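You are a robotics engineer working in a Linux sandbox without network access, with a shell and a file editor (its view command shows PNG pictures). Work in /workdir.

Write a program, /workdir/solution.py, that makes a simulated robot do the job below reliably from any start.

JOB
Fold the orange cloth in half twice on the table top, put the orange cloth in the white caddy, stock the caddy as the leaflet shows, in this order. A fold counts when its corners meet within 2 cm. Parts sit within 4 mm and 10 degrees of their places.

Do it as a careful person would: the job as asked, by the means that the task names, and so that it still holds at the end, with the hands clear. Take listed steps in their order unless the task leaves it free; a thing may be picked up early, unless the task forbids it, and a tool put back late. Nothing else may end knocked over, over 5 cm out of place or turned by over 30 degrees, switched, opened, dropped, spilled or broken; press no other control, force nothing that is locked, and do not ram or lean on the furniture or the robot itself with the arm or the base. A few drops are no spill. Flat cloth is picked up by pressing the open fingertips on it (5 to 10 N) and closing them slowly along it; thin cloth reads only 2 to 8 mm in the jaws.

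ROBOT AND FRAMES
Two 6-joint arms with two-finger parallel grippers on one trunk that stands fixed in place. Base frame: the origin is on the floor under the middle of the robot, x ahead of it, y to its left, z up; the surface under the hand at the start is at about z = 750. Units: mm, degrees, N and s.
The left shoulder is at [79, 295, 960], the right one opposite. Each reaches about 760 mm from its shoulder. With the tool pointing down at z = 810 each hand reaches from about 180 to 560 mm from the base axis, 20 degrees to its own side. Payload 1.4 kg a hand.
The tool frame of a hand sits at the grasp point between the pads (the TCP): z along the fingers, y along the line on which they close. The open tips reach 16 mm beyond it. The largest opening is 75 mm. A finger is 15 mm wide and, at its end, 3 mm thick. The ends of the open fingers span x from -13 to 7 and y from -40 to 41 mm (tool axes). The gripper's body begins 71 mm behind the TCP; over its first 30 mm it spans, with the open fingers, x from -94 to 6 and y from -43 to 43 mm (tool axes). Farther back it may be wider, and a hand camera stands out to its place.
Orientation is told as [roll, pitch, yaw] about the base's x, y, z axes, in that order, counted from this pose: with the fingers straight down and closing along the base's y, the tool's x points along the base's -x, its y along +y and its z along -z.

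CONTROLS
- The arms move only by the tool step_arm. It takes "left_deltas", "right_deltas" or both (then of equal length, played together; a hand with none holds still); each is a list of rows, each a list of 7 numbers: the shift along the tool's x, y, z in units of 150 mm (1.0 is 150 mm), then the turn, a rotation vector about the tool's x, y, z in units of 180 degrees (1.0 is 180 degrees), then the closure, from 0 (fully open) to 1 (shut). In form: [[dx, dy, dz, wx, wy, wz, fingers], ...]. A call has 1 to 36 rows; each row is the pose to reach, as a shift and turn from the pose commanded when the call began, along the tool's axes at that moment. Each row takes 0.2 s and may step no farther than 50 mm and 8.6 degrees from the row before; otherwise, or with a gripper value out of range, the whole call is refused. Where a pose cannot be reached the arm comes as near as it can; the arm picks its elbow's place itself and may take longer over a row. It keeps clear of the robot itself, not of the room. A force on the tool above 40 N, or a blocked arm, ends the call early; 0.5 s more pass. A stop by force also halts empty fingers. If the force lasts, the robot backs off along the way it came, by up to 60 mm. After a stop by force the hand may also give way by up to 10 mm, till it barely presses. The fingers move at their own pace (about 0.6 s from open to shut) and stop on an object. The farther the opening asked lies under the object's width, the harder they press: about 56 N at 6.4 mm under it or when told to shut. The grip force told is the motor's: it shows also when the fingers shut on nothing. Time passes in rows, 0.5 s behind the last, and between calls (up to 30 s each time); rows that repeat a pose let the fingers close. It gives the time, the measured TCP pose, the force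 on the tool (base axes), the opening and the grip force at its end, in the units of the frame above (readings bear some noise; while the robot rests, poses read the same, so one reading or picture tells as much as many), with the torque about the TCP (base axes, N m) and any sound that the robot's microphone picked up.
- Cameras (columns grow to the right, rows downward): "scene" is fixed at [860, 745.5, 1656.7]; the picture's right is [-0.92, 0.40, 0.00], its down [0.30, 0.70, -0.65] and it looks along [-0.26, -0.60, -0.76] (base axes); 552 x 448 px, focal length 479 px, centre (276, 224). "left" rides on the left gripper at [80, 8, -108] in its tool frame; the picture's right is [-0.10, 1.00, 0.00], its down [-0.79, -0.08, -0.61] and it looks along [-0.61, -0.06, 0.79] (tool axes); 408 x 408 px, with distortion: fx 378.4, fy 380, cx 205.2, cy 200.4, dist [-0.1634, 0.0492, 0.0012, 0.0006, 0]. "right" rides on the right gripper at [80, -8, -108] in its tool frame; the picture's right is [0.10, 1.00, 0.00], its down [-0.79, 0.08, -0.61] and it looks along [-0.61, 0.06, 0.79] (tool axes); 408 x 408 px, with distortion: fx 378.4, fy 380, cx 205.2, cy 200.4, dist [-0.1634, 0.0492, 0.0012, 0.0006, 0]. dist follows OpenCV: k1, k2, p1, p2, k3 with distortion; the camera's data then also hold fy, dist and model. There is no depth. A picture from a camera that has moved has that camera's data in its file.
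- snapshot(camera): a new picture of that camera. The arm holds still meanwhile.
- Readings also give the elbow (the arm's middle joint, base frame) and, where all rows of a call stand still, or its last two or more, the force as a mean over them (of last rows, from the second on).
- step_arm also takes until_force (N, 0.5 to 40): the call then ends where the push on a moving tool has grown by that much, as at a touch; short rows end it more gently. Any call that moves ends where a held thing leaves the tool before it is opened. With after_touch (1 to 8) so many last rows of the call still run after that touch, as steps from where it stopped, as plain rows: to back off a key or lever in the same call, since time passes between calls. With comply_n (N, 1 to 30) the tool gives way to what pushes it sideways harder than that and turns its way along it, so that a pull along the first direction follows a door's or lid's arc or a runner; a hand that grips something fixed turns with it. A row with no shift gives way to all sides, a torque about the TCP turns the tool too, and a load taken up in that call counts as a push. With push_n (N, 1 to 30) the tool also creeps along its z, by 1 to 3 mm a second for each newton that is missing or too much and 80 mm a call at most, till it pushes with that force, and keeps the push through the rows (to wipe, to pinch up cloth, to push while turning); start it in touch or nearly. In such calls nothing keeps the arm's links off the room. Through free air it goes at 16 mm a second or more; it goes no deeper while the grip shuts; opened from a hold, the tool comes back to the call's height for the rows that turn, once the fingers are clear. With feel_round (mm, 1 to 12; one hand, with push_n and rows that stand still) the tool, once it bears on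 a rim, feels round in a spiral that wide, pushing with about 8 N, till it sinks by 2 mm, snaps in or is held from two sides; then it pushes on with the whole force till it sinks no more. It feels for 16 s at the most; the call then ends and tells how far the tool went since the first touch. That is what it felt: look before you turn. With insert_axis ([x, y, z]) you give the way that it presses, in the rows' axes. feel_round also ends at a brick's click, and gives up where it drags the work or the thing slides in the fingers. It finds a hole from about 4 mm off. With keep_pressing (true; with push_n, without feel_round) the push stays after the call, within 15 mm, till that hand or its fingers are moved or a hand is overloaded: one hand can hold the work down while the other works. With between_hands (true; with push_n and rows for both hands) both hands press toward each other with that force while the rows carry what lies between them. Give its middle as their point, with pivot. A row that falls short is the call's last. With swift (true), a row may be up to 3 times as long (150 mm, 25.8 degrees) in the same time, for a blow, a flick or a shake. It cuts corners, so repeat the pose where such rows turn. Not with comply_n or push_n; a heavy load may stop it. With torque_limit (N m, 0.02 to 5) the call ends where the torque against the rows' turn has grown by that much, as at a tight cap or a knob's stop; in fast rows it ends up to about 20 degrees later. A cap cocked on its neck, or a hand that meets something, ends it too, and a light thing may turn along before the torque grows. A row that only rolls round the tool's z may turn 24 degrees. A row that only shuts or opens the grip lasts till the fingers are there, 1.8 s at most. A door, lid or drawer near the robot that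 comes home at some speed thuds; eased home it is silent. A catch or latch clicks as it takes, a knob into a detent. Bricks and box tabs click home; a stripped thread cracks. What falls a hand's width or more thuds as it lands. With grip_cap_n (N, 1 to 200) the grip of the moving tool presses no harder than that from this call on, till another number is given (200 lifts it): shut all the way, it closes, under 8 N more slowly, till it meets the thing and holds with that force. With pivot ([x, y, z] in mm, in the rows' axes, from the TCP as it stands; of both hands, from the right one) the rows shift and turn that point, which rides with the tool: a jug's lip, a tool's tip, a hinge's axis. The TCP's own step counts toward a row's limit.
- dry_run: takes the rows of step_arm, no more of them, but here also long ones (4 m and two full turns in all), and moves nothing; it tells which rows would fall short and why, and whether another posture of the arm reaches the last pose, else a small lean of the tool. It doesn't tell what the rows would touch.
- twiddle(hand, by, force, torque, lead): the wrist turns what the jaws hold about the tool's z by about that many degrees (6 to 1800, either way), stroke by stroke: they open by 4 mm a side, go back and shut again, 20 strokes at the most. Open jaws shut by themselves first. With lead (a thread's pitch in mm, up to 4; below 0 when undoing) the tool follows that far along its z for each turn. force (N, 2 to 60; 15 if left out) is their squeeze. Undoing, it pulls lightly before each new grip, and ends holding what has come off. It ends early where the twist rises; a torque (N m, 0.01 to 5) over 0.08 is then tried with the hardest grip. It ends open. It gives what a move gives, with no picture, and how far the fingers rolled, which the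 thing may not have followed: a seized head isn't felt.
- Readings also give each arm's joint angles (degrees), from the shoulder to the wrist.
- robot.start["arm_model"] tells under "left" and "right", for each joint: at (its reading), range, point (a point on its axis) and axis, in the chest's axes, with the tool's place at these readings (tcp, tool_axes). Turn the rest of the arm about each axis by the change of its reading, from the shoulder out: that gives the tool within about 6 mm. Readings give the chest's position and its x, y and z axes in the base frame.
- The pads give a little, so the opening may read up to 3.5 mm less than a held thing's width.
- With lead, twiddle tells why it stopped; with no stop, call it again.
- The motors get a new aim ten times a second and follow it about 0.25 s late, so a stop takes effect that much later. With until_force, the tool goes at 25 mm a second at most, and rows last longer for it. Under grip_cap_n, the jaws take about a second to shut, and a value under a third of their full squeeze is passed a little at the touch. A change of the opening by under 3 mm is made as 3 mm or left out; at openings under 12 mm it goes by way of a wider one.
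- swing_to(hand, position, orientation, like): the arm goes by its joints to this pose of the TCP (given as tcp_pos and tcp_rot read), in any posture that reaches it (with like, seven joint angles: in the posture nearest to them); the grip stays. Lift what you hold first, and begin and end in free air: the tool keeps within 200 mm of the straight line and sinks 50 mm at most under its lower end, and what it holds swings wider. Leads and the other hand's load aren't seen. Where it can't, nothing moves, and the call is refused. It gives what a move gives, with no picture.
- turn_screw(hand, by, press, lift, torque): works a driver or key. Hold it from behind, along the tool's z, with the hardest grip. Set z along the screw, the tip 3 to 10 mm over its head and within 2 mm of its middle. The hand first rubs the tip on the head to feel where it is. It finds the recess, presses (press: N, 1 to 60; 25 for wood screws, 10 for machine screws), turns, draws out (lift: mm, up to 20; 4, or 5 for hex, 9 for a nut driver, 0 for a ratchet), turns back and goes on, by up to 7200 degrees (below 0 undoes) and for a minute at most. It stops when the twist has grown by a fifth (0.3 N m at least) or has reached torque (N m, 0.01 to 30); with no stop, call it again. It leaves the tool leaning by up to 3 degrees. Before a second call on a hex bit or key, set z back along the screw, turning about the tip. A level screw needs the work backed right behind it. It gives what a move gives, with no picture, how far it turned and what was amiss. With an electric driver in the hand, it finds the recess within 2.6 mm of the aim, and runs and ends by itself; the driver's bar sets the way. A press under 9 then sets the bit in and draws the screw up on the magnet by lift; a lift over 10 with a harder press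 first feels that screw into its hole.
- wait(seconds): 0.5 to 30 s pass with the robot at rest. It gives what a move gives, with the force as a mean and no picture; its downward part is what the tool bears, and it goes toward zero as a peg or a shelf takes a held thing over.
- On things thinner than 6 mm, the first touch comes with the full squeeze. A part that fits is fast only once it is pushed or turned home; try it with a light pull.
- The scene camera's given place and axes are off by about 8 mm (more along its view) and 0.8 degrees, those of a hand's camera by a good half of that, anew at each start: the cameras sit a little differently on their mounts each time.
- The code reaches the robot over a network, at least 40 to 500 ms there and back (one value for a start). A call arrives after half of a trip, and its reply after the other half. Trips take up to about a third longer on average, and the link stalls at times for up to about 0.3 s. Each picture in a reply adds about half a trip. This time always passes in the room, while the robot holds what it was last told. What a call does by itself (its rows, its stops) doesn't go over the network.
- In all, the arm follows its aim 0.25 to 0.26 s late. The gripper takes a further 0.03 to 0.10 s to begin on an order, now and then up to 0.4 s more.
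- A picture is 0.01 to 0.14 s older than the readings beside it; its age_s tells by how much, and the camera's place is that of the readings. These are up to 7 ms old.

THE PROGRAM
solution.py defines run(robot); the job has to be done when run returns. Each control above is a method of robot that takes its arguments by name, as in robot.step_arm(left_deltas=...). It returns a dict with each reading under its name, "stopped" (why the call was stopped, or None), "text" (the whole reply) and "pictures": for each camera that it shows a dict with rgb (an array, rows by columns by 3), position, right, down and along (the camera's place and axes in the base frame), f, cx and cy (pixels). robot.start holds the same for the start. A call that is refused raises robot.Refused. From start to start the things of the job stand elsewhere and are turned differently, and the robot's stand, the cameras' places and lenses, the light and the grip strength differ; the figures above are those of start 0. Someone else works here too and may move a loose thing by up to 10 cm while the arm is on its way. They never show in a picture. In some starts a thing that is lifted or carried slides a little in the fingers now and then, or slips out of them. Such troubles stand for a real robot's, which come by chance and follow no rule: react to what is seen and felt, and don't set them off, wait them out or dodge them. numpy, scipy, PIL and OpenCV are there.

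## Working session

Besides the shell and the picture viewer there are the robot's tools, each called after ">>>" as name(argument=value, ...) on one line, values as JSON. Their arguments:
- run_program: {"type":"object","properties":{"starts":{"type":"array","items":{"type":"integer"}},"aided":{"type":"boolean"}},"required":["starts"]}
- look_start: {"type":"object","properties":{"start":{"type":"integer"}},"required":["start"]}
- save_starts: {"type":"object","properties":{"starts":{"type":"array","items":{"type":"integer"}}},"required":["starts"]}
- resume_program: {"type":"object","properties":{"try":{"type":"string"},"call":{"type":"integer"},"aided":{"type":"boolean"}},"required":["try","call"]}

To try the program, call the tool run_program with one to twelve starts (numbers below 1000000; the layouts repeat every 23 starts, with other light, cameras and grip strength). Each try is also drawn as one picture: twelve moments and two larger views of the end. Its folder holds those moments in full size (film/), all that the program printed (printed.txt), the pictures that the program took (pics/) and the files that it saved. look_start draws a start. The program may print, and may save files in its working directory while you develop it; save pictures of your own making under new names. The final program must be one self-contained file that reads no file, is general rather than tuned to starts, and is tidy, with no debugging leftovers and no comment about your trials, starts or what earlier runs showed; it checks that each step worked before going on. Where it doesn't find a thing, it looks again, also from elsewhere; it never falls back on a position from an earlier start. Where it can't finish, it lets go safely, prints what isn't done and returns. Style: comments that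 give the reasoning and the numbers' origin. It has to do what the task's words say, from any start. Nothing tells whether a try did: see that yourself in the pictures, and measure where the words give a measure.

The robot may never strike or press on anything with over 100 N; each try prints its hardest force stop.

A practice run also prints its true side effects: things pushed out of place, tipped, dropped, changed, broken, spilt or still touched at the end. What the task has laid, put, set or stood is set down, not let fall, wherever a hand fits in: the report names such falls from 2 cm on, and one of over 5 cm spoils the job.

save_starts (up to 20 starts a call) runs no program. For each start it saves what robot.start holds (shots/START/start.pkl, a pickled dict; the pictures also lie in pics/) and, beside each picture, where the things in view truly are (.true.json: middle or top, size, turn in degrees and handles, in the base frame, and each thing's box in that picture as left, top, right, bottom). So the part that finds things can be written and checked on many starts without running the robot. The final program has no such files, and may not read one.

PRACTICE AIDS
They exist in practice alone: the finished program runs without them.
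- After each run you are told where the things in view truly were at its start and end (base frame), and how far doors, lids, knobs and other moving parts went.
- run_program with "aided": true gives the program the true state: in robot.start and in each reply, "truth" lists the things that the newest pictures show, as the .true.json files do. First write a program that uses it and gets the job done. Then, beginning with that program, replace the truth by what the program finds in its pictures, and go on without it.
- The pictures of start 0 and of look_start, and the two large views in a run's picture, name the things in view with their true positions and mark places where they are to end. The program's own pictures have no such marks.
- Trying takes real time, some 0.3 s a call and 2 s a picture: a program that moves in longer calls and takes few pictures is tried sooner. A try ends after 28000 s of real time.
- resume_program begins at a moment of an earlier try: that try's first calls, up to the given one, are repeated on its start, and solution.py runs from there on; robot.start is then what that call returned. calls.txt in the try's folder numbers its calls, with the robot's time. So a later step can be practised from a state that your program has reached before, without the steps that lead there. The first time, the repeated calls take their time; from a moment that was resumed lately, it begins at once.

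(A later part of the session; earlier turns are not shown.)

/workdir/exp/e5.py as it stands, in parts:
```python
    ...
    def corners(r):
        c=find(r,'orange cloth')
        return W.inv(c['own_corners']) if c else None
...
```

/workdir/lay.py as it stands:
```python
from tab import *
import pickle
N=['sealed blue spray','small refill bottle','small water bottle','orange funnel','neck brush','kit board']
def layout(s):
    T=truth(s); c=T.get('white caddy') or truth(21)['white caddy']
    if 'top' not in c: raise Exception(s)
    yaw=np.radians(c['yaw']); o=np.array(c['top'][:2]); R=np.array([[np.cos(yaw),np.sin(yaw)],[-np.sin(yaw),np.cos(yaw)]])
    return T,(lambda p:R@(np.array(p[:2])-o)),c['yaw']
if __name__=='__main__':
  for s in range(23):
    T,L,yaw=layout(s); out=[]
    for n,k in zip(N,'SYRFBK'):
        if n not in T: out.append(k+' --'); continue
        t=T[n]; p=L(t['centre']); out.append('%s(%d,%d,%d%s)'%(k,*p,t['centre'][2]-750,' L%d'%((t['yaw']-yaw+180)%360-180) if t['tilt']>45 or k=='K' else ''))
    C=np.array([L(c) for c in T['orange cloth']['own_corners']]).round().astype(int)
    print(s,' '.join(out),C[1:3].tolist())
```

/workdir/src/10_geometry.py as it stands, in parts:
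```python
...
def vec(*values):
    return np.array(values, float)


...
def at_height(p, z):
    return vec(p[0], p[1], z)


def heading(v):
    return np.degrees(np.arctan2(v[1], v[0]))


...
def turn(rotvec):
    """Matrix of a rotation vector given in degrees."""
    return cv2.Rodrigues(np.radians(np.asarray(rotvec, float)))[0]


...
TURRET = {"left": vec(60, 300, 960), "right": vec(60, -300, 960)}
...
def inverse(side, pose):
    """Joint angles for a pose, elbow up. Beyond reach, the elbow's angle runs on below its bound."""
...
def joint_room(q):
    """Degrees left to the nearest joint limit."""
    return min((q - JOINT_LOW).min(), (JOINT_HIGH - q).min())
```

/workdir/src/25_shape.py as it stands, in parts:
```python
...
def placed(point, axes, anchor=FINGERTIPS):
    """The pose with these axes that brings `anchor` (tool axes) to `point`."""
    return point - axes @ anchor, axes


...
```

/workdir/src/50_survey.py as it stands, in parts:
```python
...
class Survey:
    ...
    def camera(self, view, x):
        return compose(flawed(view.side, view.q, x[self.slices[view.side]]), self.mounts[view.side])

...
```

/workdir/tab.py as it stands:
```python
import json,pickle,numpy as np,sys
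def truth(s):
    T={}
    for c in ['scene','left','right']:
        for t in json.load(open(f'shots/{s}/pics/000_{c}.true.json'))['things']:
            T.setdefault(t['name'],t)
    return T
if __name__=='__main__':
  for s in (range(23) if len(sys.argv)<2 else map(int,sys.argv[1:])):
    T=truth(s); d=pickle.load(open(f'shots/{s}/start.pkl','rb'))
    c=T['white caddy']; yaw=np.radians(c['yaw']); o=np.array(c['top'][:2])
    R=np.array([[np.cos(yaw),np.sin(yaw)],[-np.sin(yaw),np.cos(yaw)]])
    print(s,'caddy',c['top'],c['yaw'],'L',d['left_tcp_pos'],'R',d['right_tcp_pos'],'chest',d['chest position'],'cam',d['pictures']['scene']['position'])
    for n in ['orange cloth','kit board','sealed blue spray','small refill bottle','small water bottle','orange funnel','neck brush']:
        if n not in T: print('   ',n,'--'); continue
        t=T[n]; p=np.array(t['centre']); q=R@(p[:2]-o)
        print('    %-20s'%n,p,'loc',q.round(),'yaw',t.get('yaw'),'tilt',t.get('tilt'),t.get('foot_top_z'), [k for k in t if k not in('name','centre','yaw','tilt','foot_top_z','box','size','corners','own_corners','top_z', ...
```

```bash
cd /workdir; cat src/40_caddy.py src/50_survey.py
```

```text
# ------------------------------------------------------------------ the caddy

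# Measured in its pictures. Origin: on the table under the tray's middle; y points to the holes.
CADDY_HALF, TRAY_BACK, BLOCK_FRONT, BLOCK_BACK = 125.0, -97.0, 98.0, 154.0
TRAY_FLOOR, TRAY_RIM, BLOCK_TOP = 4.0, 22.0, 36.0
HOLE_X, HOLE_Y, CHAMFER = (-95.7, -46.7, 4.2, 60.1, 104.0), 126.2, 2.6
HOLE_RADII = (15.8, 18.4, 18.4, 6.2, 6.7)


def flat_pose(spot):
    """The pose of something that stands on the table at spot = (x, y, yaw)."""
    return at_height(spot, TABLE_Z), turn(spot[2] * Z)


def caddy_edges(eye):
    """Points on the caddy's outline and in its holes as seen from `eye`, with their tangents. The
    white side is always on the same hand of the tangent."""
    points, outward = [], []

    def ridge(a, b, face1, face2, rounding, n):
        p = np.linspace(a, b, n) - rounding * (face1 + face2)
        d1, d2 = (eye - p) @ face1, (eye - p) @ face2
        normal = unit(abs(d2)[:, None] * face1 + abs(d1)[:, None] * face2)
        outline = (d1 * d2 < 0) & (np.minimum(abs(d1), abs(d2)) > 6)    # just one face is seen
        points.append((p + rounding * normal)[outline])
        outward.append(normal[outline])

    for z_tray, z_block, face, rounding in ((0, 0, -Z, 3.5), (TRAY_RIM, BLOCK_TOP, Z, 1.8)):
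        for s in (-1, 1):
            x = s * CADDY_HALF
            ridge((x, TRAY_BACK + 14, z_tray), (x, BLOCK_FRONT - 30, z_tray), s * X, face, rounding, 14)
            ridge((x, BLOCK_FRONT + 6, z_block), (x, BLOCK_BACK - 4, z_block), s * X, face, 0, 5)
        ridge((14 - CADDY_HALF, TRAY_BACK, z_tray), (CADDY_HALF - 14, TRAY_BACK, z_tray), -Y, face, rounding, 20)
        ridge((4 - CADDY_HALF, BLOCK_BACK, z_block), (CADDY_HALF - 4, BLOCK_BACK, z_block), Y, face, 0, 20)
    for s in (-1, 1):
        ridge((s * CADDY_HALF, BLOCK_BACK, 4), (s * CADDY_HALF, BLOCK_BACK, BLOCK_TOP - 4), s * X, Y, 0, 3)
    for x, radius in zip(HOLE_X, HOLE_RADII):
        middle = vec(x, HOLE_Y, BLOCK_TOP)
        out = np.array([toward(a) for a in np.arange(0, 360, 18 if radius > 10 else 36)])
        rims = [(radius, -CHAMFER), (radius + CHAMFER, 0)]
        for (r, z), (other_r, other_z) in (rims, rims[::-1]):    # each rim counts where it is seen inside the other
            p = middle + r * out + z * Z
            sight = eye - p
            seen = norm((p + sight * ((other_z - z) / sight[:, 2:]) - middle)[:, :2]) < other_r
            normal = unit(np.cross(np.cross(Z, out), sight))
            points.append(p[seen])
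            outward.append((-np.sign((normal * out).sum(1))[:, None] * normal)[seen])
    points = np.vstack(points)
    return points, unit(np.cross(np.vstack(outward), points - eye))


def spot_caddy(view):
    """A rough (x, y, yaw) of the caddy from a white square with holes in the picture, and its score."""
    cell = 6.0
    xs, ys = np.arange(0, 1200, cell), np.arange(-900, 1000, cell)
    spots = view.project(np.stack([*np.meshgrid(xs, ys), np.full((len(ys), len(xs)), TABLE_Z + TRAY_RIM)], -1))
    seen = view.shows(spots)
    white = pick(cv2.GaussianBlur(view.tone.min(2), (0, 0), 1.0), spots)
    dark, bright = np.percentile(view.tone.min(2)[view.clear > 0], (30, 97))
    plan = (np.clip(3 * (white - dark) / (bright - dark) - 1.3, -1, 1) * seen).astype(np.float32)
    half = 40
    grid = np.stack(np.meshgrid(*[np.arange(-half, half + 1) * cell] * 2), -1)
    best = (0.0, None)
    for yaw in np.arange(0, 360, 6.0):
        x, y = np.moveaxis(grid @ turn(yaw * Z)[:2, :2], -1, 0)
        beyond = np.maximum(abs(x) - CADDY_HALF, np.maximum(TRAY_BACK - y, y - BLOCK_BACK))
        hole = np.min([np.hypot(x - hx, y - HOLE_Y) - r for hx, r in zip(HOLE_X, HOLE_RADII)], 0) < 0
        parts = [(beyond < -3) & ~hole, (beyond > 9) & (beyond < 33), hole]
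        mask = sum(weight * part / part.sum() for weight, part in zip((0.45, -0.45, -0.1), parts))
        _, score, _, (i, j) = cv2.minMaxLoc(cv2.filter2D(plan, -1, mask.astype(np.float32), borderType=cv2.BORDER_CONSTANT))
        if score > best[0]:
            best = score, vec(xs[i], ys[j], yaw)
    return best


def sight_caddy(view, eye, search):
    """The camera's pose in the caddy's frame from the caddy's edges, starting from the guess `eye`
    that may be off by `search` pixels. Returns it with its information matrix, or None."""
    white = view.tone.min(2)
    if search > 6:
        du, dv = [slope * view.clear for slope in slopes(white, 2.5)]
        shifts = np.stack(np.meshgrid(*[np.arange(-search, search + 1, 3.0)] * 2), -1).reshape(-1, 2)
        points, tangents = caddy_edges(eye[0])
        best = (-np.inf, eye)
        for roll in np.linspace(-1, 1, 7) * search / 10:
            for nearer in np.linspace(-1, 1, 3) * search / 4:
                guess = compose(eye, (nearer * Z, turn(roll * Z)))
                spots, steps = view.across(points, tangents, guess)
                near = norm(spots - view.centre) < 300
                tried = spots[near] + shifts[:, None]
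                score = np.clip(pick(du, tried) * steps[near, 0] + pick(dv, tried) * steps[near, 1], -0.1, 0.5).sum(1)
                if score.max() > best[0]:
                    u, v = np.degrees(shifts[score.argmax()] / view.focal)
                    best = score.max(), (guess[0], guess[1] @ turn(vec(v, -u, 0)))
        eye = best[1]
    image = cv2.GaussianBlur(white, (0, 0), 0.9)
    for reach in (8, 5, 3, 2):
        points, tangents = caddy_edges(eye[0])
        spots, steps = view.across(points, tangents, eye)
        found, weight = view.edges(image, spots, steps, reach, lambda d: d / 0.6)
        x, miss, information = robust_fit(lambda x: ((view.project(points, nudged(eye, x)) - found) * steps).sum(1) * weight,
                                          np.zeros(6), reach / 5, (np.zeros(6), np.r_[[10] * 3, [3] * 3]))
        eye = nudged(eye, x)
    good = (weight > 0.4) & (abs(miss) < 0.7)
    if good.sum() < max(35, 0.45 * view.shows(spots).sum()):
        return None
    return eye, information / 0.5 ** 2    # an edge is found to half a pixel


# ------------------------------------------------------------------ knowing where the hands are

class Survey:
    """A Kalman filter over the flaws of both arms and the caddy's (x, y, yaw). The caddy stands level
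    on the table and its shape is known, so each picture of it tells where that camera truly is."""

    def __init__(self, robot):
        self.robot = robot
        self.arms = {side: Arm(robot, side) for side in TURRET}
        self.mounts = {side: stated_mount(robot, side) for side in TURRET}
        n = len(FLAW_SIZES)
        self.slices = {"left": slice(0, n), "right": slice(n, 2 * n)}
        self.x = np.zeros(2 * n + 3)
        self.cov = np.diag(np.r_[FLAW_SIZES, FLAW_SIZES, 1, 1, 1] ** 2)

    @property
    def caddy(self):
        return flat_pose(self.x[-3:])

    def guess_caddy(self, spot):
        self.x[-3:] = spot
        self.cov[-3:], self.cov[:, -3:] = 0, 0
        self.cov[-3:, -3:] = np.diag(vec(40, 40, 10) ** 2)

    def camera(self, view, x):
        return compose(flawed(view.side, view.q, x[self.slices[view.side]]), self.mounts[view.side])

    def update(self, view):
        """Brings a view's pose up to what is now known."""
        view.pose = self.camera(view, self.x)
        hide_hand(view, self.mounts[view.side], view.gap)
        return view

    def picture(self, arm):
        arm.rest()
        view = View(self.robot.snapshot(camera=arm.side)["pictures"][arm.side])
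        view.side, view.q, view.gap = arm.side, arm.q - BACKLASH * arm.lead, arm.gap
        return self.update(view)

    def add(self, view, search):
        """Learns from the caddy in a view. Returns whether it was seen there."""
        def expected(x):
            return relative(flat_pose(x[-3:]), self.camera(view, x))

        sighting = sight_caddy(self.update(view), expected(self.x), search)
        if sighting is None:
            return False
        eye, information = sighting

        def misses(x):
            place, axes = expected(x)
            return np.r_[place - eye[0], turn_of(axes @ eye[1].T)]

        # What the model of the flaws leaves unexplained: about 0.7 mm and 0.1 degrees.
        noise = np.linalg.inv(information) + np.diag(np.repeat([0.7, 0.1], 3) ** 2)
        x = self.x
        for _ in range(3):
            miss, slope = jacobian(misses, x)
            surprise = miss + slope @ (self.x - x)
            spread = np.linalg.inv(slope @ self.cov @ slope.T + noise)
            gain = self.cov @ slope.T @ spread
            x = self.x - gain @ surprise
        self.surprise = surprise @ spread @ surprise
        if self.surprise > 80:
            return False
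        self.x, self.cov = x, self.cov - gain @ slope @ self.cov
        for side, arm in self.arms.items():
            arm.flaws = x[self.slices[side]]
        self.update(view)
        return True
```

```bash
cd /workdir; cat mk.sh exp/dbg.py exp/common.py exp/e9.py exp/v.py tmp/enh.py show.py
```

```text
#!/bin/bash
# mk.sh exp/file.py : solution = all modules + debug helpers + experiment
cat src/[1-8]*.py exp/dbg.py exp/common.py exp/v.py $1 > solution.py
import pickle, os, time, sys
np.set_printoptions(suppress=True,precision=1,linewidth=200)
LOG=[]; JL=[]; _F=open('log.txt','w')
def log(*a): print(*a,file=_F,flush=True)
_drive=drive
def drive(paths,free=True,**o):
    qb={a:a.q for a in paths}; s=_drive(paths,free,**o)
    for a in paths: JL.append(dict(side=a.side,qb=qb[a],q=a.q,qc=inverse(a.side,a.command),lead=a.lead,F=a.force,T=a.reply[a.side+'_wrist_torque'],free=free and not s,qt=a.joints(paths[a][-1])))
    for a,p in paths.items():
        log('go',a.side[0],p[-1][0],'e',a.pose[0]-p[-1][0],turn_of(a.pose[1]@p[-1][1].T),'F',a.force,'gap',a.gap,'t',a.reply['time_s'],s or '', extra(a.reply))
    return s
def extra(r): return ' '.join(l for l in r['text'].split('\n') if not l.startswith(('left_','right_','chest','time_s','stopped','truth','left joints','right joints')))[:300]
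class Loc:
    def __init__(s,robot):
        for t in robot.start['truth']:
            if t['name']=='white caddy' and 'top' in t: s.A=turn(t['yaw']*Z); s.o=vec(*t['top'][:2],0); s.yaw=t['yaw']
    def __call__(s,x,y,z): return s.o+s.A@vec(x,y,z)
    def inv(s,p): return (np.array(p,float)-s.o)@s.A
def find(r,name):
    for t in r.get('truth',[]):
        if t['name']==name: return t
def snap(arm,cam=None):
    cam=cam or arm.side; r=arm.robot.snapshot(camera=cam); LOG.append((cam,dict(r),dict(arm.reply,lead=getattr(arm,'lead',None)))); return r
def save(): pickle.dump(LOG,open('log.pkl','wb')); pickle.dump(JL,open('joints.pkl','wb'))
def lookpose(target,az,dist,tilt=0,roll=0):
    R=tool(az,tilt,roll); d=R@np.array([-.42,0,.907]); return np.array(target)-d*dist-R@np.array([80,0,-108]),R
TIP=FINGERTIPS
def tip(a): return a.pose[0]+a.pose[1]@TIP
HOME={s:(vec(230,470*k,1000),tool(20*k,20)) for s,k in(('left',1),('right',-1))}
SIGHT=unit(vec(-.42,0,.907))
def looks(a,target,dist,tilt=0,da=0,roll=0,low=880):
    best=None
    for t in np.arange(-20,66,5.):
        for d in dist*np.array([1,1.15,1.3,1.5,1.8,2.1]):
            R=tool(a.bearing(target)+da,t,roll); p=target-R@(SIGHT*d+vec(80,0,-108))
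            cost=abs(t-tilt)+(d/dist-1)*40
            if (best is None or cost<best[0]) and p[2]>low and a.room((p,R))>5: best=(cost,(p,R))
def trav(a,p,**k): return a.move(*a.arc(a.pose,p),**k)
START=int(os.getcwd().split('start')[-1]) if 'start' in os.getcwd() else int(os.environ.get('K',0))
class Exp:
    def __init__(s,robot):
        s.robot=robot; S=s.S=Survey(robot); s.A=S.arms; s.L,s.R=S.arms['left'],S.arms['right']; s.T=Loc(robot); log(os.getcwd())
        S.guess_caddy(vec(*s.T.o[:2],s.T.yaw))
        c=find(robot.start,'orange cloth'); s.key=tuple(int(x) for x in c['centre'][:2])
        C0=s.T.inv(c['own_corners']); d=C0-C0.mean(0); s.idx=[int(np.argmax(d[:,0]*a+d[:,1]*b)) for a,b in((-1,-1),(1,-1),(1,1),(-1,1))]
        for k,a in s.A.items(): a.swing(HOME[k])
        for k,a in s.A.items():
            V=[]
            for dist,tilt,da,roll in((330,10,-15,25),(330,30,20,-30),(300,20,0,30)):
                p=looks(a,s.W(40,30,760),dist,tilt,da,roll,900)
                if p is None: continue
                trav(a,p); V.append(S.picture(a))
            S.mounts[k]=true_mount(V,S.mounts[k]); log('cal',k,[(S.add(v,48),round(S.surprise)) for v in V]); trav(a,HOME[k])
        log('caddy',S.x[-3:]-np.r_[s.T.o[:2],s.T.yaw]); s.ex,s.ey=S.caddy[1].T[:2]
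        s.things=np.array([(*s.W(*s.T.inv([*t['centre'][:2],0])[:2],z),19) for t in robot.start['truth'] if t['name'] in('sealed blue spray','small refill bottle','small water bottle','orange funnel','neck brush') for z in np.linspace(765,max(765,2*t['centre'][2]-756-15),4)])
    def W(s,x,y,z): c=s.S.caddy; return at_height(c[0]+c[1]@vec(x,y,0),z)
    def inv(s,p): c=s.S.caddy; return (p-at_height(c[0],0))@c[1]
    def state(s,tag,a=None):
        r=snap(a or s.L,'scene'); c=find(r,'orange cloth')
        if c is None: c=find(snap(a or s.L),'orange cloth')
        C=s.T.inv(c['own_corners'])[s.idx]
        t=(tag,C.round().astype(int).tolist(),c['top_z'],c['lies_open'],[round(norm(C[i]-C[j])) for i,j in((0,3),(1,2),(0,1),(2,3),(0,2),(1,3))]); log(*t)
        s.C=C
        if tag[0]=='F': print(tag,*t[2:],end=' | ')
        return [s.W(*c[:2],750) for c in C]
    def facing(s,a,p,closing):
        az=heading(closing)+90; return tool(az if abs(wrap(az-a.bearing(p)))<90 else az+180)
    def way(s,G,pts,speed,gap=5,firm=(1,1,1)):
        """G: arm->axes, pts: list of {arm:point}"""
        like={a:a.pose for a in G}; P={a:[] for a in G}
        for pt in pts:
            like,c=contrive({a:(pt[a],G[a],gap) for a in G},s.things,firmness=firm,like=like)
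            log(' way',round(c,1),[(turn_of(G[a].T@like[a][1]).round(),round(a.room(like[a]))) for a in G])
            for a in G: P[a].append(like[a])
        return glide(P,speed,False)
    def pinch(s,W,gap,N=10,z=751.5,step=4):
        """W: arm->(point,axes)"""
        P,c=contrive({a:(at_height(p,z),R,gap) for a,(p,R) in W.items()},s.things,firmness=(12,.6,4),spare=10); log('pinch',c,[turn_of(W[a][1].T@P[a][1]) for a in W])
        G={a:P[a][1] for a in W}
        up=contrive({a:(at_height(p,885),G[a],gap) for a,(p,R) in W.items()},s.things)[0]
        for a in W: trav(a,up[a],opening=gap)
        s.way(G,[{a:at_height(W[a][0],z+h) for a in W} for h in(80,35)],120,gap)
        glide({a:[placed(at_height(W[a][0],z+10),G[a])] for a in W},40); f0={a:a.force for a in W}
        glide({a:[P[a],a.leaning(P[a],TIP,-7*Z)] for a in W},30,False)
        for a in W: log('touch',a.force-f0[a],s.inv(tip(a))-s.inv(at_height(W[a][0],z)))
        def press(): glide({a:[a.leaning((at_height(P[a][0],a.pose[0][2]),G[a]),TIP,-N*Z)] for a in W},60,False)
        press()
        for a in W: log('press',a.force-f0[a],s.inv(tip(a))-s.inv(at_height(W[a][0],z))); snap(a)
        for k in range(4):
            st=grip({a:[*np.linspace(a.opening,min(10,a.opening),int(max(b.opening for b in W)/step)-1)[1:],0,0] for a in W})
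            log('shut',[(a.gap,a.force[2],s.inv(tip(a))-s.inv(at_height(W[a][0],z))) for a in W],(st or '')[:60])
            if not st: break
            press()
        print([a.gap for a in W],end=' ')
        return G
    def view(s,a,tg,d=330):
        trav(a,looks(a,tg,d,-10),opening=75); a.rest(); snap(a)
def run(robot):
  try:
    E=Exp(robot); W=E.W; L,Rt=E.L,E.R; V=VAR[START//23%len(VAR)]; kind,way,g2,off,N2,lean=V; print(V,end=' '); ex,ey=E.ex,E.ey
    NL,NR,FR,FL=E.state('start')
    if kind=='P':
        p=(NL+NR)/2+ey*22; G=E.pinch({L:(p,E.facing(L,p,ex))},40); back=E.inv((NL+FL+NR+FR)/4)[1]+100
        E.way(G,[{L:p+Z*12-ey*s} for s in(5,back)],60); grip({L:[20,40]}); E.way(G,[{L:p+Z*80-ey*back}],80); trav(L,HOME['left'])
        C=E.state('pulled'); NL,NR=C[3]-unit(FL-NL)*243,C[2]-unit(FR-NR)*246; FL,FR=C[3],C[2]
    ml,mr=(NL+FL)/2,(NR+FR)/2; u=unit(mr-ml); v=np.cross(Z,u); g=34; sg=1 if way=='far' else -1
    P={L:ml+u*18 if kind=='P' else ml+u*(g/2+8)-v*sg*(28 if sg>0 else 12), Rt:mr-u*18}
    G=E.pinch({L:(P[L],tool(heading(-u)) if kind=='P' else E.facing(L,P[L],u)),Rt:(P[Rt],E.facing(Rt,P[Rt],v))},g)
    mid=E.inv((P[L]+P[Rt])/2); half=(P[Rt]-P[L])@u/2
    def go(prof,speed): return E.way(G,[{a:W(mid[0]+s*(half-1),y,750+z) for a,s in((L,-1),(Rt,1))} for y,z in prof],speed)
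    if sg>0:
        go([(mid[1],30),(mid[1]/2-100,135),(-200,135),(-200,100)],100); E.state('hang'); go([(-150,95),(-100,60),(-55,22),(-15,12)],80)
    else:
        go([(mid[1],30),(mid[1]+20,135),(45,135)],100); E.state('hang'); go([(35,105),(-10,82),(-55,55),(-95,22),(-120,12)],80)
    E.state('laid')
    grip({a:[28,28] for a in G}); E.way(G,[{a:tip(a)+Z*z for a in G} for z in(40,125)],80,28)
    trav(Rt,HOME['right']); NL,NR,FR,FL=E.state('F1'); a=L; E.view(a,(NL+NR)/2+ey*sg*60,300)
    l,r=(NL+FL)/2,(NR+FR)/2; u=unit(r-l); v=np.cross(Z,u); n=norm(r-l)
    o=(NL if sg>0 else FL); o=l+v*((o-l)@v)+v*sg*(120-off); s0=n/2-(0 if lean else 12)
    p=o+u*s0; G=E.pinch({a:(p,E.facing(a,p,u))},g2,N2,754,5); R0=G[a]
    def go(prof,speed):
        P=[]; like={a:a.pose}
        for s,z,t in prof: like=contrive({a:(o+u*s+Z*z,turn(t*v)@R0,8)},E.things,like=like)[0]; P.append(like[a])
        glide({a:P},speed,False)
    E.state('pinched'); go([(s0,30,0),(s0,125,0),(30,125,0)],100); E.state('hang'); go([(40,100,0),(85,82,lean*.3),(130,55,lean*.7),(170,22,lean),(190,12,lean)],80)
    E.state('laid'); snap(a)
    grip({a:[24,24]}); a.move((a.pose[0]-a.pose[1][:,2]*35+Z*10,a.pose[1]),speed=50); E.way(G,[{a:tip(a)+Z*90}],80,g2); C=E.state('F2'); E.view(a,np.mean(C,0)+u*50,260)
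  finally: save()
VAR=[('Q','far',70,60,11,0),('Q','far',70,35,11,40),('Q','near',60,60,18,40),('Q','near',60,35,18,0),('P','far',70,35,11,0),('P','far',70,60,11,40),('P','near',60,35,18,40),('P','near',60,60,18,0)]
import pickle,sys,cv2,numpy as np
from mont import *
ims=[];lb=[]
for run,k in [('014_start8',0),('014_start54',0),('014_start77',0),('014_start100',0),('014_start8',1),('014_start31',1),('014_start54',1),('014_start77',1)]:
    L=pickle.load(open(f'runs/{run}/log.pkl','rb')); idx=[i for i,l in enumerate(L) if l[0]=='left']
    i=idx[-1] if k else idx[-4]
    im=L[i][1]['pictures']['left']['rgb'][:330].astype(np.float32)
    lg=np.log(im+8); b=cv2.GaussianBlur(lg,(0,0),.8); e=b+2.0*(b-cv2.GaussianBlur(lg,(0,0),5))
    ims.append(np.clip(np.exp(e)-8,0,255).astype(np.uint8)[:,:,::-1].copy()); lb.append(run[4:]+f':{i}')
mont(ims,'tmp/a.png',4,1.15,lb)
import pickle,sys
from mont import *
# show.py run cols scale i,j,k [run i,j,k ...]
cols,scale=int(sys.argv[1]),float(sys.argv[2]); ims=[];lb=[]
for run,idx in zip(sys.argv[3::2],sys.argv[4::2]):
    L=pickle.load(open(f'runs/{run}/log.pkl','rb'))
    for i in map(int,idx.split(',')):
        im=L[i][1]['pictures'][L[i][0]]['rgb'][:,:,::-1]
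        ims.append(im[:330] if L[i][0]!='scene' else im[60:390,100:508]); lb.append(f'{run[4:]}:{i}{L[i][0][0]}')
mont(ims,'tmp/a.png',cols,scale,lb)
```

```bash
cd /workdir; sed -i '1s/^/import sys; sys.path.insert(0,".")\n/' tmp/enh.py; python3 tmp/enh.py; cat mont.py; cat fake.py; python3 lay.py
```

```text
import sys, cv2, numpy as np
def mont(files, out, cols=3, scale=1.0, labels=None):
    ims=[cv2.imread(f) if isinstance(f,str) else f for f in files]
    ims=[cv2.resize(i,None,fx=scale,fy=scale,interpolation=cv2.INTER_CUBIC if scale>1 else cv2.INTER_AREA) for i in ims]
    h=max(i.shape[0] for i in ims); w=max(i.shape[1] for i in ims)
    rows=(len(ims)+cols-1)//cols
    M=np.zeros((rows*h,cols*w,3),np.uint8)
    for k,i in enumerate(ims):
        r,c=divmod(k,cols); M[r*h:r*h+i.shape[0],c*w:c*w+i.shape[1]]=i
        l=labels[k] if labels else (files[k][-24:] if isinstance(files[k],str) else str(k))
        cv2.putText(M,str(l),(c*w+4,r*h+14),0,0.45,(0,255,255),1)
    cv2.imwrite(out,M)
if __name__=='__main__':
    mont(sys.argv[4:],sys.argv[1],int(sys.argv[2]),float(sys.argv[3]))
# kinematic stand-in for the robot, to catch plain bugs before a run
import pickle,sys,json,os,numpy as np
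os.makedirs('/workdir/tmp/fk',exist_ok=True); os.chdir('/workdir/tmp/fk')
G={}; exec(open('/workdir/solution.py').read(),G)
class R:
    class Refused(Exception): pass
    def __init__(s,n):
        s.start=pickle.load(open(f'/workdir/shots/{n}/start.pkl','rb')); s.start['truth']=json.load(open(f'/workdir/shots/{n}/pics/000_scene.true.json'))['things']
        s.c={h:(np.array(s.start[h+'_tcp_pos']),G['from_rpy'](s.start[h+'_tcp_rot'])) for h in('left','right')}; s.t=0
    def rep(s):
        r=dict(s.start); r['stopped']=None; r['text']=''; r['time_s']=round(s.t,1)
        for h,(p,A) in s.c.items(): r[h+'_tcp_pos']=p.tolist(); r[h+'_tcp_rot']=G['to_rpy'](A).tolist()
        return r
    def step_arm(s,**k):
        for h in s.c:
            if h+'_deltas' in k:
                d=np.array(k[h+'_deltas']); assert len(d)<=36; p,A=s.c[h]; s.c[h]=(p+A@d[-1,:3]*150,A@G['turn'](d[-1,3:6]*180))
        s.t+=len(d)*.2+.7; return s.rep()
    def swing_to(s,hand,position,orientation): s.c[hand]=(np.array(position),G['from_rpy'](orientation)); s.t+=2.5; return s.rep()
    def snapshot(s,camera): return s.rep()
    def wait(s,seconds): return s.rep()
G["Survey"].add=lambda s,v,k:setattr(s,"surprise",0)
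for n in sys.argv[1:]: r=R(int(n)); G['run'](r); print('time',r.t)
0 S(453,-123,64) Y(483,-41,50) R(529,-82,50) F(498,27,37) B(564,16,62) K(516,-41,19 L-9) [[427, -151], [418, 94]]
1 S(560,-73,64) Y(480,-44,50) R(447,-136,44) F(480,48,37) B(547,48,62) K(509,-16,19 L0) [[404, -156], [399, 91]]
2 S(539,-24,64) Y(554,-91,50) R(498,-91,50) F(454,-129,31) B(547,45,62) K(504,-16,19 L-5) [[396, -165], [385, 80]]
3 S(483,-38,64) Y(545,-108,50) R(456,-91,50) F(506,30,37) B(570,13,62) K(516,-38,19 L-15) [[427, -136], [395, 108]]
4 S(581,-7,64) Y(391,-44,21 L-158) R(516,-42,50) F(493,49,37) B(559,50,62) K(522,-14,19 L1) [[412, -129], [400, 116]]
5 S(568,-25,64) Y(408,-54,18 L84) R(529,-143,44) F(451,56,31) B(576,44,62) K(533,-16,19 L-4) [[392, -140], [376, 105]]
6 S(384,-92,20 L68) Y(478,-35,50) R(540,-118,50) F(522,29,37) B(586,15,62) K(535,-39,19 L-12) [[411, -152], [385, 92]]
7 S(637,-80,16 L-104) Y(519,-38,50) R(520,-103,50) F(458,37,37) B(560,37,62) K(508,-16,19 L-14) [[402, -141], [395, 104]]
8 S(580,-36,64) Y(516,-28,50) R(537,-98,50) F(449,74,31) B(574,33,62) K(544,-35,19 L6) [[412, -130], [399, 116]]
9 S(657,-77,15 L93) Y(575,-12,50) R(475,-94,50) F(453,76,31) B(557,34,62) K(519,-30,19 L0) [[391, -146], [390, 99]]
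10 S(647,14,15 L100) Y(392,-51,21 L106) R(551,-113,50) F(475,36,37) B(540,48,62) K(514,-23,19 L10) [[403, -136], [375, 108]]
11 S(659,-78,15 L99) Y(499,-36,50) R(531,-106,50) F(449,-100,31) B(568,33,62) K(531,-31,19 L1) [[412, -130], [399, 116]]
12 S(461,65,64) Y(574,-85,50) R(469,-26,50) F(451,-139,31) B(559,31,62) K(521,-32,19 L0) [[391, -139], [376, 106]]
13 S(567,-20,64) Y(584,-91,50) R(403,-11,21 L-98) F(508,54,37) B(574,48,62) K(531,-12,19 L-4) [[406, -159], [400, 87]]
14 S(382,-150,16 L106) Y(473,-67,50) R(651,-21,18 L92) F(449,65,31) B(557,34,62) K(519,-30,19 L0) [[397, -134], [376, 110]]
15 S(644,16,16 L91) Y(391,-123,21 L96) R(642,-67,18 L-86) F(479,41,37) B(545,47,62) K(513,-21,19 L5) [[389, -154], [386, 92]]
16 S(574,-2,64) Y(388,-19,21 L85) R(474,-115,50) F(492,42,37) B(557,39,62) K(516,-24,19 L-3) [[395, -136], [381, 110]]
17 S(477,-111,64) Y(447,-46,50) R(562,-96,50) F(456,17,37) B(521,31,62) K(497,-39,19 L12) [[417, -137], [400, 108]]
18 S(557,-30,64) Y(461,-112,50) R(524,-103,50) F(454,81,31) B(573,13,62) K(526,-45,19 L-8) [[402, -147], [374, 97]]
19 S(540,2,64) Y(553,-72,50) R(481,-111,50) F(457,-33,37) B(546,54,62) K(511,-12,19 L3) [[408, -156], [403, 91]]
20 S(590,-37,64) Y(406,-56,21 L-78) R(497,-118,50) F(497,31,37) B(562,41,62) K(535,-28,19 L9) [[410, -157], [401, 89]]
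21 S(574,-54,64) Y(644,-114,18 L84) R(491,-129,50) F(480,-54,37) B(559,16,62) K(520,-48,19 L-1) [[388, -161], [402, 84]]
22 S(591,-20,58) Y(456,-111,50) R(456,-16,50) F(489,46,37) B(555,41,62) K(511,-19,19 L-4) [[393, -144], [374, 101]]
```

View /workdir/tmp/a.png

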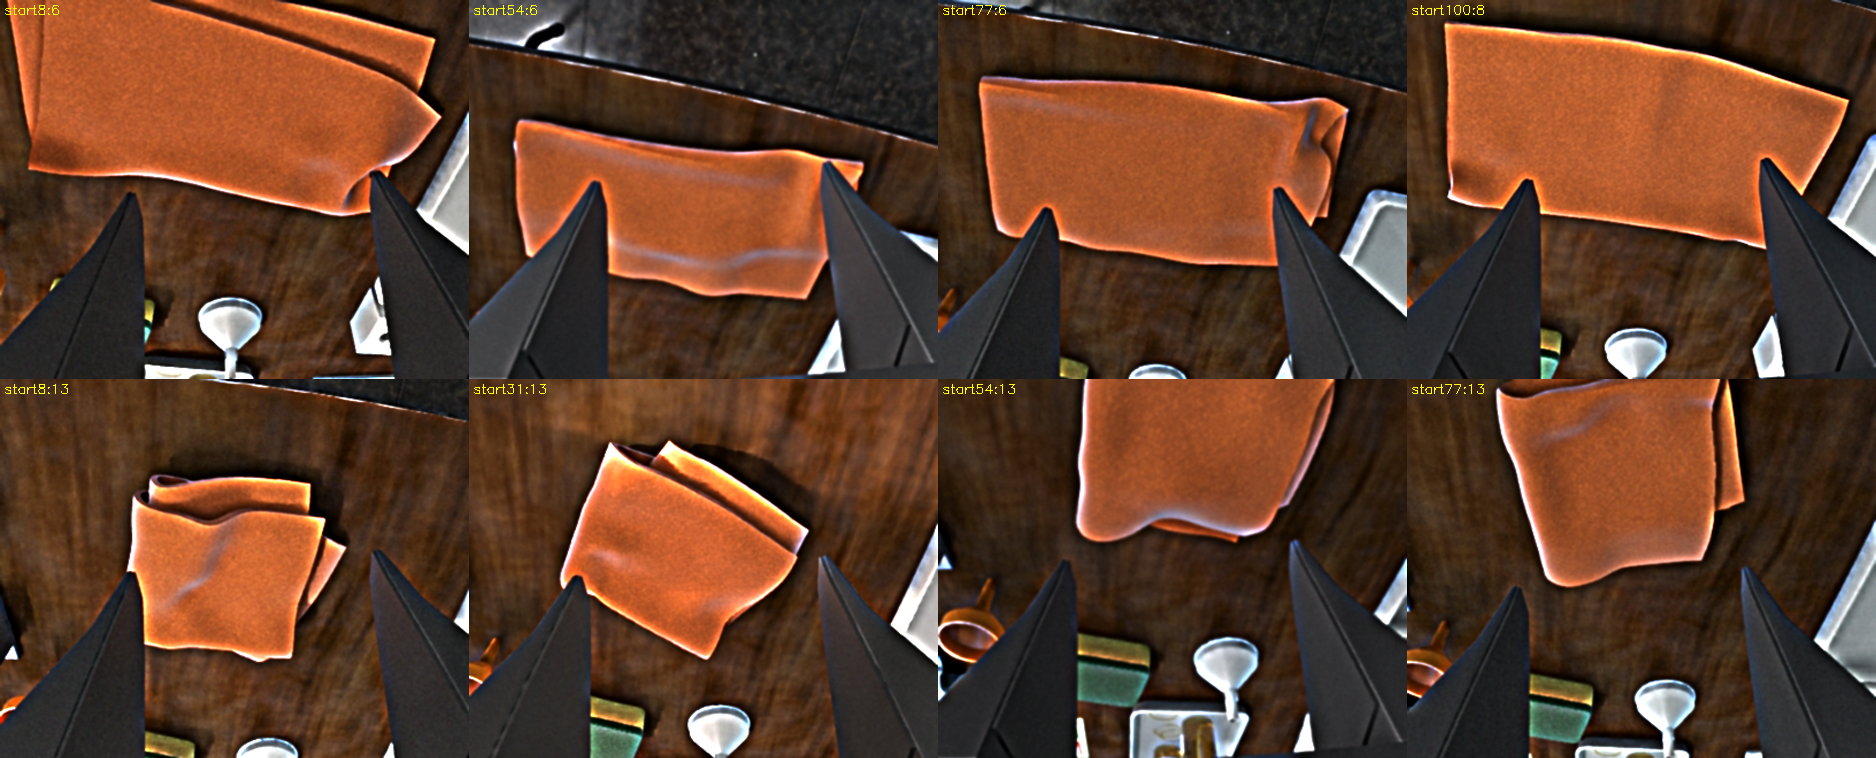

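```bash
cd /workdir
cat > tmp/feas.py <<'E'
import numpy as np
exec(''.join(open(f'/workdir/src/{f}.py').read() for f in('10_geometry','20_arm','25_shape','30_view')))
ST=dict(A=((455,-482),(880,-58)),B=((405,-532),(829,-108)),C=((355,-583),(779,-158)),E=((505,-483),(930,-59)),F=((305,-583),(730,-158)),G=((-90,-453),(510,-453)),H=((310,-403),(910,-403)))
def frame(k):
    l,r=map(np.array,ST[k]); a=-90-heading(r-l); A=turn(a*Z); return A,at_height(TURRET['left'],0)-A@vec(*l,0)
def axes(t,a,s):
    n=vec(0,np.cos(np.radians(t)),np.sin(np.radians(t))); d=np.cos(np.radians(a))*vec(0,n[2],-n[1])+np.sin(np.radians(a))*X
    return np.c_[np.cross(s*n,d),s*n,d]
if __name__=='__main__':
  for side,xs in(('left',(150,270,380)),('right',(330,390))):
    for x in xs:
      for k in ST:
        A,o=frame(k); out=[]
        for t in(45,60,75,90):
            r=''
            for s in(1,-1):
                ok=[a for a in range(-70,71,10) if min(joint_room(inverse(side,placed(o+A@vec(x,-160,z),A@axes(t,a,s)))) for z in(730,750))>4]
                r+=('%s%d..%d '%('L' if s>0 else 'R',ok[0],ok[-1])+('*' if len(ok)!=(ok[-1]-ok[0])//10+1 else '') if ok else '')
            out.append(f't{t} {r:22}')
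        print(side[0],x,k,*out)
E
python3 tmp/feas.py
```

```text
l 150 A t45 L-60..-40 R-50..30     t60 L-20..-20 R-30..30     t75 R-10..30               t90                       
l 150 B t45 L-70..-20 R-70..30     t60 L-70..-10 *R-30..40    t75 L10..10 R0..30         t90                       
l 150 C t45 L-70..0 R-70..40       t60 L-70..10 R-70..40 *    t75 L-70..20 *R0..40       t90                       
l 150 E t45 R-60..20               t60 L-30..-30 R-40..20     t75 R-20..20               t90 R10..10               
l 150 F t45 L-70..10 R-70..50      t60 L-70..10 R-70..50 *    t75 L-70..-60 R10..50      t90                       
l 150 G t45 L-40..40 R30..30       t60 L-40..20               t75 L-30..0                t90                       
l 150 H t45 L-70..-60 R-20..50     t60 R0..50                 t75 R10..40                t90 L30..30               
l 270 A t45 L-70..-10 R-70..50 *   t60 L-70..-70 R-10..50     t75 R10..40                t90                       
l 270 B t45 L-70..10 R-70..50      t60 L-70..10 *R-70..50 *   t75 L-70..-70 R20..50      t90                       
l 270 C t45 L-70..20 R-60..60      t60 L-70..30 R-60..60 *    t75 L-70..-50 R-70..50 *   t90                       
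l 270 E t45 L-70..-20 R-50..40     t60 R-20..40               t75 R0..30                 t90                       
l 270 F t45 L-70..30 R-50..60      t60 L-70..40 R-50..60      t75 L-60..-40 R-60..60 *   t90                       
l 270 G t45 L-20..50               t60 L-20..40               t75 L-20..20 R10..10       t90                       
l 270 H t45 L-70..-30 R10..70      t60 L-70..-40 R20..70      t75 L-70..70 *R30..60      t90 L-60..70 *R-70..-60   
l 380 A t45 L-70..20 R-50..60      t60 L-70..-40 R10..60      t75 L-60..-60 R30..50      t90                       
l 380 B t45 L-70..30 R-40..70      t60 L-70..30 *R-50..60 *   t75 L-70..-50 R40..60      t90                       
l 380 C t45 L-60..50 R-40..70      t60 L-60..50 R-40..70      t75 L-60..-30 R40..60      t90                       
l 380 E t45 L-70..0 R-70..60       t60 L-70..-50 R-70..50 *   t75 L-70..-70 R20..50      t90                       
l 380 F t45 L-60..60 R-30..70      t60 L-60..60 R-30..70      t75 L-60..-20 R-40..70 *   t90                       
l 380 G t45 L0..70                 t60 L0..60 R50..70         t75 L0..40 R20..30         t90 L0..20                
l 380 H t45 L-70..-10 R30..70      t60 L-60..-10 R40..70      t75 L-60..-20 R-70..70 *   t90 L70..70 R-60..-40     
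r 330 A t45 R-70..-30              t60 R-70..-40              t75 L-60..-60 R-70..-40    t90 L-40..-40 R-70..-40   
r 330 B t45 R-70..-20              t60 R-70..-30              t75 R-60..-30              t90 R-40..-40             
r 330 C t45 R-60..0                t60 R-60..-10              t75 R-50..-20              t90                       
r 330 E t45 R-70..-40              t60 R-70..-50              t75 L-70..-60 R-70..-50    t90 L-60..-40 R-70..-50   
r 330 F t45 R-60..0                t60 R-50..0                t75 R-50..-20              t90                       
r 330 G t45 L-70..-10 *R-30..50    t60 R-10..50               t75 R10..40                t90                       
r 330 H t45 R-70..-20              t60 R-70..-20              t75 L-70..-30 R-70..-20    t90 L-70..0 *R-70..-30    
r 390 A t45 R-70..-20              t60 R-70..-30              t75 R-60..-40              t90 R-50..-40             
r 390 B t45 R-60..-10              t60 R-60..-20              t75 R-50..-30              t90                       
r 390 C t45 R-50..10               t60 R-50..0                t75 R-40..-20              t90                       
r 390 E t45 R-70..-30              t60 R-70..-40              t75 L-60..-60 R-70..-40    t90 R-60..-40             
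r 390 F t45 R-50..10               t60 R-50..0                t75 L0..0 R-40..-10        t90                       
r 390 G t45 L-70..0 R-60..60 *     t60 L-70..-60 R-70..50 *   t75 L-70..-70 R20..50      t90 L40..40               
r 390 H t45 R-70..-10              t60 R-70..-10              t75 L-40..-30 R-50..-10    t90 L-10..0 R-40..-10     
```

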